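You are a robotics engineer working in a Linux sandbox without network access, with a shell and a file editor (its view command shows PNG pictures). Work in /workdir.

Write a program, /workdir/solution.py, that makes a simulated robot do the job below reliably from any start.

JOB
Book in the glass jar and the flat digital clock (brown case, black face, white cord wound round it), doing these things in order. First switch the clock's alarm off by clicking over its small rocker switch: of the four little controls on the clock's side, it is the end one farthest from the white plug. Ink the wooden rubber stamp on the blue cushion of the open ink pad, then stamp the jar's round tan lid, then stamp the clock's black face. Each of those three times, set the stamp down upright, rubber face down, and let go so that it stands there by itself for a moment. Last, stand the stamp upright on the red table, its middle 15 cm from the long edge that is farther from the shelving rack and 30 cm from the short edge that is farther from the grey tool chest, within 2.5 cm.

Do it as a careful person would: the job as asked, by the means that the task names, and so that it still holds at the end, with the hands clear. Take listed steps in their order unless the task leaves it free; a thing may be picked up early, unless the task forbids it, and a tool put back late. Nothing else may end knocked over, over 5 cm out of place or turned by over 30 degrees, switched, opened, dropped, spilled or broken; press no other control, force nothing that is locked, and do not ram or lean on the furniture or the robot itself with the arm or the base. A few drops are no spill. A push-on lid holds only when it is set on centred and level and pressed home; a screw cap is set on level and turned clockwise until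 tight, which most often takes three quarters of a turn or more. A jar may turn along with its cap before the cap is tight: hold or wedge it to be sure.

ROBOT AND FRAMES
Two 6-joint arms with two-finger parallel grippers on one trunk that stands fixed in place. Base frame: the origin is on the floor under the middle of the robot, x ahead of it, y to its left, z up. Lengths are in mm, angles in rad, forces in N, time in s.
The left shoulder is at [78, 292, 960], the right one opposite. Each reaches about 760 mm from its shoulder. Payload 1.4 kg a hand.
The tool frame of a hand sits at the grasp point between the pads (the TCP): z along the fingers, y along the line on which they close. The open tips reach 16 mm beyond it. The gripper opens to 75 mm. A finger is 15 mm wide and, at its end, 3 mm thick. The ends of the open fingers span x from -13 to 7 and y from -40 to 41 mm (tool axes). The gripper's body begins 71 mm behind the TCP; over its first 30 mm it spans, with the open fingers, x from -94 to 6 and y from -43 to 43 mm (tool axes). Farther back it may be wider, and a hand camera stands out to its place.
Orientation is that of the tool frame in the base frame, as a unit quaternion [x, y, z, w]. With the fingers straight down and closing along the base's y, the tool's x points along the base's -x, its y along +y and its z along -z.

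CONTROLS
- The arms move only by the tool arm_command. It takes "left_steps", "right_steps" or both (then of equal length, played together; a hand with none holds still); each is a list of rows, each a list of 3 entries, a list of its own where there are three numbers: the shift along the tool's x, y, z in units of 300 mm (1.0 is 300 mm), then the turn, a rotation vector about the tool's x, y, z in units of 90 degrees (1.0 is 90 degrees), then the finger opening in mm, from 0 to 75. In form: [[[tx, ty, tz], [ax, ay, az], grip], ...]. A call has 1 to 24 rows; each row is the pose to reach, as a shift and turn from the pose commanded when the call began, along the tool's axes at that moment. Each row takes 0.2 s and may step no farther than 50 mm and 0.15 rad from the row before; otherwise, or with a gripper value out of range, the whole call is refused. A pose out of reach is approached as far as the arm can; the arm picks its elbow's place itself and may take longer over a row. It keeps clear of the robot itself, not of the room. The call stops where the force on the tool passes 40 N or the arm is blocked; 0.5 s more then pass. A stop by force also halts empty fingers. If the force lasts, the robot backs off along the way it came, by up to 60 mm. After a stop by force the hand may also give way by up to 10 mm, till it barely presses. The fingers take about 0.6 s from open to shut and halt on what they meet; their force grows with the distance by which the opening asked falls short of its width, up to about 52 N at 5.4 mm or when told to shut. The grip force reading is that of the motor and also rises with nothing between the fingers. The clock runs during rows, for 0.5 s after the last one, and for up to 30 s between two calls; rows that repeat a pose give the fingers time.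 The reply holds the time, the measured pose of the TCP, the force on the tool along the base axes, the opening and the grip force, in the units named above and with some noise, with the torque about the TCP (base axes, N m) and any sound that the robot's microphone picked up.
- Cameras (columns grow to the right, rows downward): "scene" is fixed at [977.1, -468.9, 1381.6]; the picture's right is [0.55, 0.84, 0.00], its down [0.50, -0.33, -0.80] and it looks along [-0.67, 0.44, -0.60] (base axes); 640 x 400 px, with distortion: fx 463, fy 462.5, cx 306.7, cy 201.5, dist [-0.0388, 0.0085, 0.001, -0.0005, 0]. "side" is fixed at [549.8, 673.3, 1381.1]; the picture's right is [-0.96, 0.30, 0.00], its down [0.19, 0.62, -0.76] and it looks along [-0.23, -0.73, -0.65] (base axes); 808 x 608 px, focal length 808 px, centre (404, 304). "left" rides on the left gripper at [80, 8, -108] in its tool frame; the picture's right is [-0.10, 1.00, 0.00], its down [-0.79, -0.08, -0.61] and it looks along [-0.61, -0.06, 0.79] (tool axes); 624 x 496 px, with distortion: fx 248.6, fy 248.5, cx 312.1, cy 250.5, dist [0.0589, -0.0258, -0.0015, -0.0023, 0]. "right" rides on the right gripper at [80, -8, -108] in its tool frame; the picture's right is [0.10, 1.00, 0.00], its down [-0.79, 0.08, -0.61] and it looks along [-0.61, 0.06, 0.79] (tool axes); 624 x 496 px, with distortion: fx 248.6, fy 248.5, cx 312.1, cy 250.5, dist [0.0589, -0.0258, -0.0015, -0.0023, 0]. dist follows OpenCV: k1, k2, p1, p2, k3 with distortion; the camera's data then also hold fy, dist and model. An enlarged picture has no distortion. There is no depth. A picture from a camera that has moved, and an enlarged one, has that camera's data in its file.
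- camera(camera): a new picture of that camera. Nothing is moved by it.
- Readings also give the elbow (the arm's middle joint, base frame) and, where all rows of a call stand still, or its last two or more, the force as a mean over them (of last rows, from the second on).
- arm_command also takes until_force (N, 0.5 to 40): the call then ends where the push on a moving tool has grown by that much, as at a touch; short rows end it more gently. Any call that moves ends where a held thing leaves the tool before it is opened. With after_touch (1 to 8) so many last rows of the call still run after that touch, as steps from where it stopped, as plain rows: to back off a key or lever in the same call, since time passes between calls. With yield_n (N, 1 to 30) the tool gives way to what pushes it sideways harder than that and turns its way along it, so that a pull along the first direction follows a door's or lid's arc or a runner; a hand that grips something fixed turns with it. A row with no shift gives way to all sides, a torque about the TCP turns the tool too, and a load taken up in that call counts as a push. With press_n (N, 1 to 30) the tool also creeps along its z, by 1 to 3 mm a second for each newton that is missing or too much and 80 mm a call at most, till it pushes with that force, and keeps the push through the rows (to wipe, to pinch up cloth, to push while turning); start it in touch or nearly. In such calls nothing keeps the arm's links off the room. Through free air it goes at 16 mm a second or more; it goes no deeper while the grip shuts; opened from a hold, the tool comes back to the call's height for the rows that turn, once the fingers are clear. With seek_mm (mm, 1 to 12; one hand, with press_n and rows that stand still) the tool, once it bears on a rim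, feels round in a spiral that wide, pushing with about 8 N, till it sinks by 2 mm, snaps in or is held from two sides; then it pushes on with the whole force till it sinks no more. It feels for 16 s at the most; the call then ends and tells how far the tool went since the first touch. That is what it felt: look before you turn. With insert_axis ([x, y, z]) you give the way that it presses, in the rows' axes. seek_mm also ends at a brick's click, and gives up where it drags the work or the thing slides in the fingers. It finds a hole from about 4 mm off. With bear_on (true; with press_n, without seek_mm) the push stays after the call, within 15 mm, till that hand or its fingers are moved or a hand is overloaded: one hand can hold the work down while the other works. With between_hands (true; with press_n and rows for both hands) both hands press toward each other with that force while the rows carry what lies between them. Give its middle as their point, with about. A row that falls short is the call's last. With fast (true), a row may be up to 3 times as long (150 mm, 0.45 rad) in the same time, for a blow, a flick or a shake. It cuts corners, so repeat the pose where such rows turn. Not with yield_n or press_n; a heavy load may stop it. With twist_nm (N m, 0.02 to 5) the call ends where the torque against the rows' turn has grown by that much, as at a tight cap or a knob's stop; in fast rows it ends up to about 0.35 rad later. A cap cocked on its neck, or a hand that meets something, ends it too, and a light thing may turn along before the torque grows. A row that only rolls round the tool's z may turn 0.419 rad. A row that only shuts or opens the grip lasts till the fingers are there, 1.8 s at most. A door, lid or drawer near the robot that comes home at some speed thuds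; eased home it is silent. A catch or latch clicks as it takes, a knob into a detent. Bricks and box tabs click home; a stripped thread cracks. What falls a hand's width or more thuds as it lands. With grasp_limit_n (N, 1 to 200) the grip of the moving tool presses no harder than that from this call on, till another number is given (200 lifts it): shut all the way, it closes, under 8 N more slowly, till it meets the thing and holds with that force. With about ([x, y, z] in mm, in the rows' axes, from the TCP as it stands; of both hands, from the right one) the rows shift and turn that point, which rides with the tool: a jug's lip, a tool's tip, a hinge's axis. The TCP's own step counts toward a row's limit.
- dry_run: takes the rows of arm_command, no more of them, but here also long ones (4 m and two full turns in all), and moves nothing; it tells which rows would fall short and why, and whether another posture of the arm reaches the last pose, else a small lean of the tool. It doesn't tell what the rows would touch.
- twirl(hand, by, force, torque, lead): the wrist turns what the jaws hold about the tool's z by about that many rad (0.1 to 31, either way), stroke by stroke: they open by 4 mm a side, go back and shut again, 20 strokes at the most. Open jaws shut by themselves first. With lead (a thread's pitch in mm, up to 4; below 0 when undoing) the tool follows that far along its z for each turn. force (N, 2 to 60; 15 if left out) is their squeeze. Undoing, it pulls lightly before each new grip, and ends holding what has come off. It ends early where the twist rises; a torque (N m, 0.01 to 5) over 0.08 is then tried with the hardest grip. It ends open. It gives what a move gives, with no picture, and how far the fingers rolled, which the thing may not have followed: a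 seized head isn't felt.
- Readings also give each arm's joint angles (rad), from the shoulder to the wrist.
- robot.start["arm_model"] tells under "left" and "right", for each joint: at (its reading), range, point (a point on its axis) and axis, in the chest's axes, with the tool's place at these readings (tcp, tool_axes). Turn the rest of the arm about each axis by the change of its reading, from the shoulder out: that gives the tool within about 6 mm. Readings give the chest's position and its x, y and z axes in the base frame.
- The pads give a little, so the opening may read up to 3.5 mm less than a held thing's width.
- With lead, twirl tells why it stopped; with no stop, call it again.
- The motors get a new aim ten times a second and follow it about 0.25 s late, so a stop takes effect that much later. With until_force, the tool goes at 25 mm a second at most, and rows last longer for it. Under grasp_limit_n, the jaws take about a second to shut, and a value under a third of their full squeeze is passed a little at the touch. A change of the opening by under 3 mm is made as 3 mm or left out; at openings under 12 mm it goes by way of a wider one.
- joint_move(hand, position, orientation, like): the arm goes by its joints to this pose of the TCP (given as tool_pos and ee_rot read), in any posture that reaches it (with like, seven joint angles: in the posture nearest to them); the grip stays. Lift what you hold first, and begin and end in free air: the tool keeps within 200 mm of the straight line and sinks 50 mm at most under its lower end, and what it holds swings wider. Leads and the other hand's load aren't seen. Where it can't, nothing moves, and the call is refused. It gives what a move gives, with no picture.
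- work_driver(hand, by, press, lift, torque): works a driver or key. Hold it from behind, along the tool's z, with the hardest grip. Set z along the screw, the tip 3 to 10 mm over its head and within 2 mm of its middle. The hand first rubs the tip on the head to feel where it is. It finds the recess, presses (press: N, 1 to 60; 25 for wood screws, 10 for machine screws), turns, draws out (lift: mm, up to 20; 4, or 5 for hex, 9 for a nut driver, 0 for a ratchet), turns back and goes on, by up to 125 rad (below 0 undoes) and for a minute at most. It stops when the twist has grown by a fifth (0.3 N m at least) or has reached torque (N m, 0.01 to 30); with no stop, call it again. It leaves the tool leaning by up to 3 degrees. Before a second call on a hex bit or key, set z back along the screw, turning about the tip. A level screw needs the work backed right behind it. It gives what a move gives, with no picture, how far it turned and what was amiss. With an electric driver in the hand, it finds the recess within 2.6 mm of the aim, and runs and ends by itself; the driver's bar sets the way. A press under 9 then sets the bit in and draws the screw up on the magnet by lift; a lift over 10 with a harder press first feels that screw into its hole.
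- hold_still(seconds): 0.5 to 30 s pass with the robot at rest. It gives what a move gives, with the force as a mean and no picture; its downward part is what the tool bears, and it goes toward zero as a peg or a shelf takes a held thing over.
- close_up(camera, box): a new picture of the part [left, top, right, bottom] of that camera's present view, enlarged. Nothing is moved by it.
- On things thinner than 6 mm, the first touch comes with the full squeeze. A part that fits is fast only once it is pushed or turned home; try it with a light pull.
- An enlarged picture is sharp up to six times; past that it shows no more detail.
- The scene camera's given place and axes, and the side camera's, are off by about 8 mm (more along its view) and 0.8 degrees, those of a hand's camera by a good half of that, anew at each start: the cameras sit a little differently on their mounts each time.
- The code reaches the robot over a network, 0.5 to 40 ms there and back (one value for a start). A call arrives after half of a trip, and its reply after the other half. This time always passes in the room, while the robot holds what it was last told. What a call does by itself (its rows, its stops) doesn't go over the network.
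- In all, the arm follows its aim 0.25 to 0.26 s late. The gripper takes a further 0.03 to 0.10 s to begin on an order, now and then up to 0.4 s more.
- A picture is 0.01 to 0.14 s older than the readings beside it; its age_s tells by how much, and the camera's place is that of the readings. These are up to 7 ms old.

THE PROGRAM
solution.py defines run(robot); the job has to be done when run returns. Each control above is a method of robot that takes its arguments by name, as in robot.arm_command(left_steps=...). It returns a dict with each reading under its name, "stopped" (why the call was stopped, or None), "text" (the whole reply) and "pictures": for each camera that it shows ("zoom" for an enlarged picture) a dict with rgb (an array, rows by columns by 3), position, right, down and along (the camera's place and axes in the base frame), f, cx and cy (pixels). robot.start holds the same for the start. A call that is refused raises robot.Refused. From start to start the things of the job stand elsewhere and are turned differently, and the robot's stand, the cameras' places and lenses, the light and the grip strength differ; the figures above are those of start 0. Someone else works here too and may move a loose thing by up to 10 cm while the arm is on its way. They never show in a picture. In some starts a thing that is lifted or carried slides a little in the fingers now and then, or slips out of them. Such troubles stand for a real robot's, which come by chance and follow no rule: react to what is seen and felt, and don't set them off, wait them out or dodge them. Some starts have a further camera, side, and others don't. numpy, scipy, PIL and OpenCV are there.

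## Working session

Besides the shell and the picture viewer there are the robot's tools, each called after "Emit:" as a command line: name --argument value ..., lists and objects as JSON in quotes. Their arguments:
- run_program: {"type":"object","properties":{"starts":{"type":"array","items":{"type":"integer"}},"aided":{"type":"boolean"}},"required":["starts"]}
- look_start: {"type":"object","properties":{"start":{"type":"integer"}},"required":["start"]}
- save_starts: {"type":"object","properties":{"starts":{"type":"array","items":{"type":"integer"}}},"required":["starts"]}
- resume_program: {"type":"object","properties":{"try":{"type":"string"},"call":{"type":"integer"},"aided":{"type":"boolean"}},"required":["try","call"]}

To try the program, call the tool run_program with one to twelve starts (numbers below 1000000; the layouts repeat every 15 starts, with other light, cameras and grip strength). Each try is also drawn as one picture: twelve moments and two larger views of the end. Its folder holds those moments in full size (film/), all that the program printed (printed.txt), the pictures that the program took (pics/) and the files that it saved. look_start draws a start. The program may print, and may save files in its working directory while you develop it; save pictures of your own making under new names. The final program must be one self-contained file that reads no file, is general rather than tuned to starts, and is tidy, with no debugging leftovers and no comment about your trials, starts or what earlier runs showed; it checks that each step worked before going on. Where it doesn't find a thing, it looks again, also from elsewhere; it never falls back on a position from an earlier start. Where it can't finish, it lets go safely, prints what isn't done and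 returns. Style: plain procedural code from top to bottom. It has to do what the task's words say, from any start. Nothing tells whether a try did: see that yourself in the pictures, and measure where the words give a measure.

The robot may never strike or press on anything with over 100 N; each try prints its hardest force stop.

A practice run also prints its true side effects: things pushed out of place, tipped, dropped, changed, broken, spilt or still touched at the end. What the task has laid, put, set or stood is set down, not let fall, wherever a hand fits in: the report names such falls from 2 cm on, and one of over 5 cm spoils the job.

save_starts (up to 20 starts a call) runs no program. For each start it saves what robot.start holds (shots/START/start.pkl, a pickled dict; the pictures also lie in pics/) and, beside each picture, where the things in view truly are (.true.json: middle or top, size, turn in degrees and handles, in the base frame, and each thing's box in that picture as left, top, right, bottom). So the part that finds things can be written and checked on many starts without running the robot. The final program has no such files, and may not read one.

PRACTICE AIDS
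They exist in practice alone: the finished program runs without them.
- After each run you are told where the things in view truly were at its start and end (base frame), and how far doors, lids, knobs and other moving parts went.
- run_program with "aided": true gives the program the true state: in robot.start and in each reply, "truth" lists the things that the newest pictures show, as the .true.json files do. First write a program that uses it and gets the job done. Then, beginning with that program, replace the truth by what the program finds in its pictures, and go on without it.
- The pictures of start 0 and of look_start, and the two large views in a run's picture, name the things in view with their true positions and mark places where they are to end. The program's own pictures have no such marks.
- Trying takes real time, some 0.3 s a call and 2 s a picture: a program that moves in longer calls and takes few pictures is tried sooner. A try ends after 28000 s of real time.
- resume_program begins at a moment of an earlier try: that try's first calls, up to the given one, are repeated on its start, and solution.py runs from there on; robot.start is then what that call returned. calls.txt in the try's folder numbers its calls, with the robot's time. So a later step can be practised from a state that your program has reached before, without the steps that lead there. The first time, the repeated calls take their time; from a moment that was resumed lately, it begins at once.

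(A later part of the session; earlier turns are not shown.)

View /workdir/runs/027_start138/film.png

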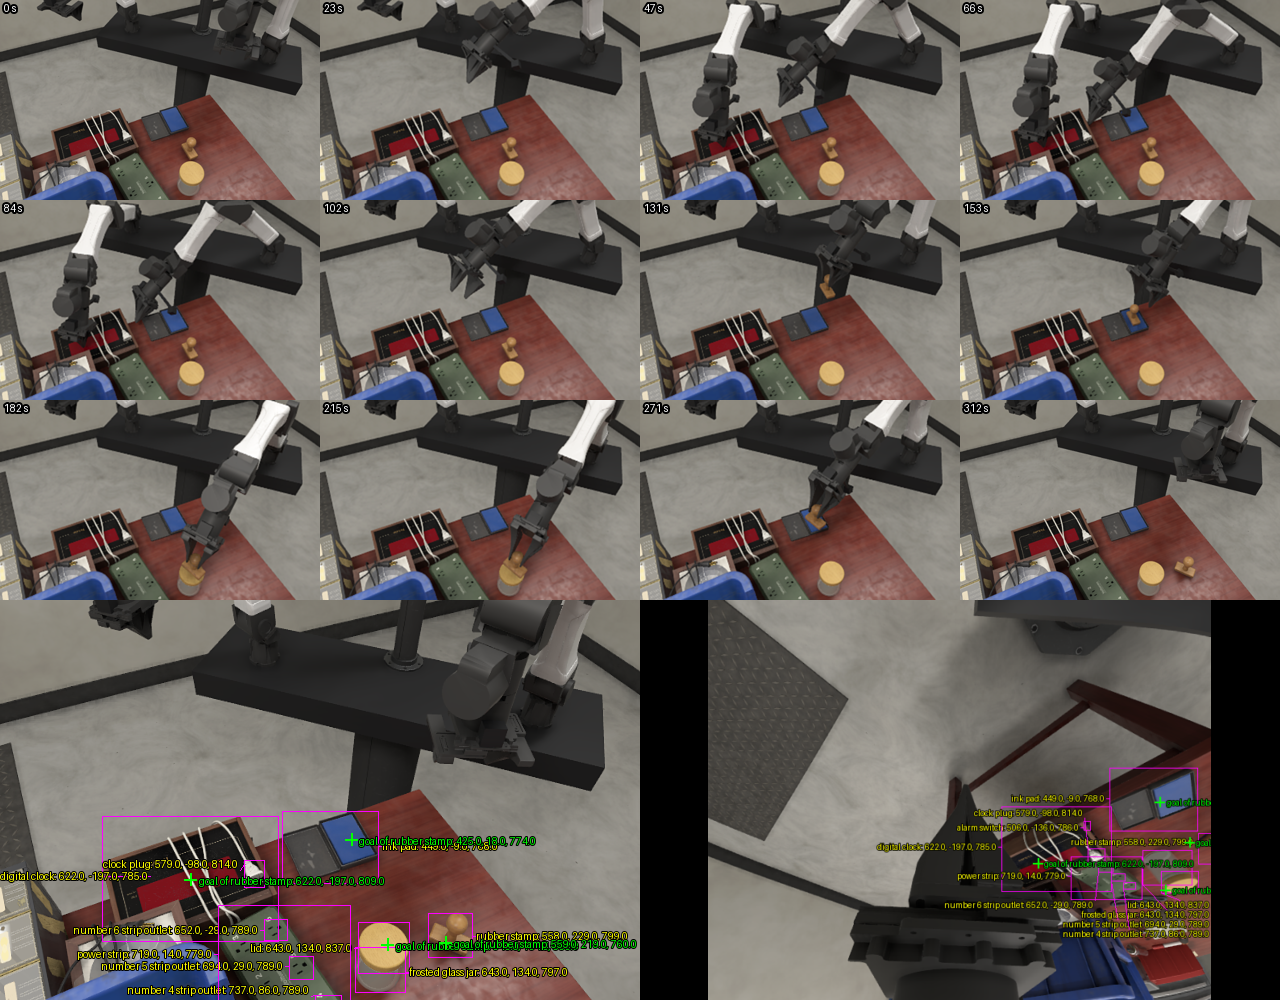

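```bash
cd /workdir; python3 - <<'EOF'
import re,glob,os
from PIL import Image,ImageDraw
print(sorted(os.listdir('runs/027_start130/pics'))[8:30:2])
print(open('runs/027_start130/calls.txt').read()[:600])
EOF
```

```text
['002_left.json', '006_left.json', '014_left.json', '015_zoom.json', '033_left.json', '037_left.json', '040_left.json', '043_left.json', '045_left.json', '047_left.json', '060_left.json']
1 3.7 s arm_command
2 3.7 s camera
3 9.1 s arm_command
4 11.4 s arm_command
5 11.4 s camera
6 18.1 s arm_command
7 23.5 s arm_command
8 25.6 s arm_command
9 28.8 s arm_command
10 28.8 s camera
11 28.9 s close_up
12 33.8 s arm_command
13 37.1 s arm_command
14 38.7 s arm_command
15 40.2 s arm_command
16 41.7 s arm_command
17 43.3 s arm_command
18 44.8 s arm_command
19 46.3 s arm_command
20 47.8 s arm_command
21 49.4 s arm_command
22 52.5 s arm_command
23 55.0 s arm_command
24 56.5 s arm_command
25 56.6 s camera
26 58.6 s arm_command
27 59.9 s arm_command
28 59.9 s camera
29 62.1 s arm_command
30
```

```bash
cd /workdir; python3 - <<'EOF'
import re,glob,os
from PIL import Image,ImageDraw
def shots(s):
    d='runs/027_start%d'%s
    calls=[l.split() for l in open(d+'/calls.txt')]
    pics=sorted(p for p in glob.glob(d+'/pics/*.png') if not os.path.basename(p).startswith('000'))
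    cams=[i for i,c in enumerate(calls) if c[3] in('camera','close_up')]
    assert len(pics)==len(cams),(len(pics),len(cams))
    return [pics[cams.index(i+1)] for i,c in enumerate(calls) if c[3]=='hold_still']
os.makedirs('v',exist_ok=True)
for name,starts in (('a',range(130,136)),('b',range(136,142))):
    W,H=270,230
    im=Image.new('RGB',(6*W,4*H))
    for j,s in enumerate(starts):
        for k,p in enumerate(shots(s)):
            t=Image.open(p).convert('RGB').crop((190,120,460,350));ImageDraw.Draw(t).text((3,3),'%d %s'%(s,['pad','jar','clock','table'][k]),fill=(255,255,0))
            im.paste(t,(j*W,k*H))
    im.save('v/stood_%s.png'%name)
EOF
```

```text
(no output)
```

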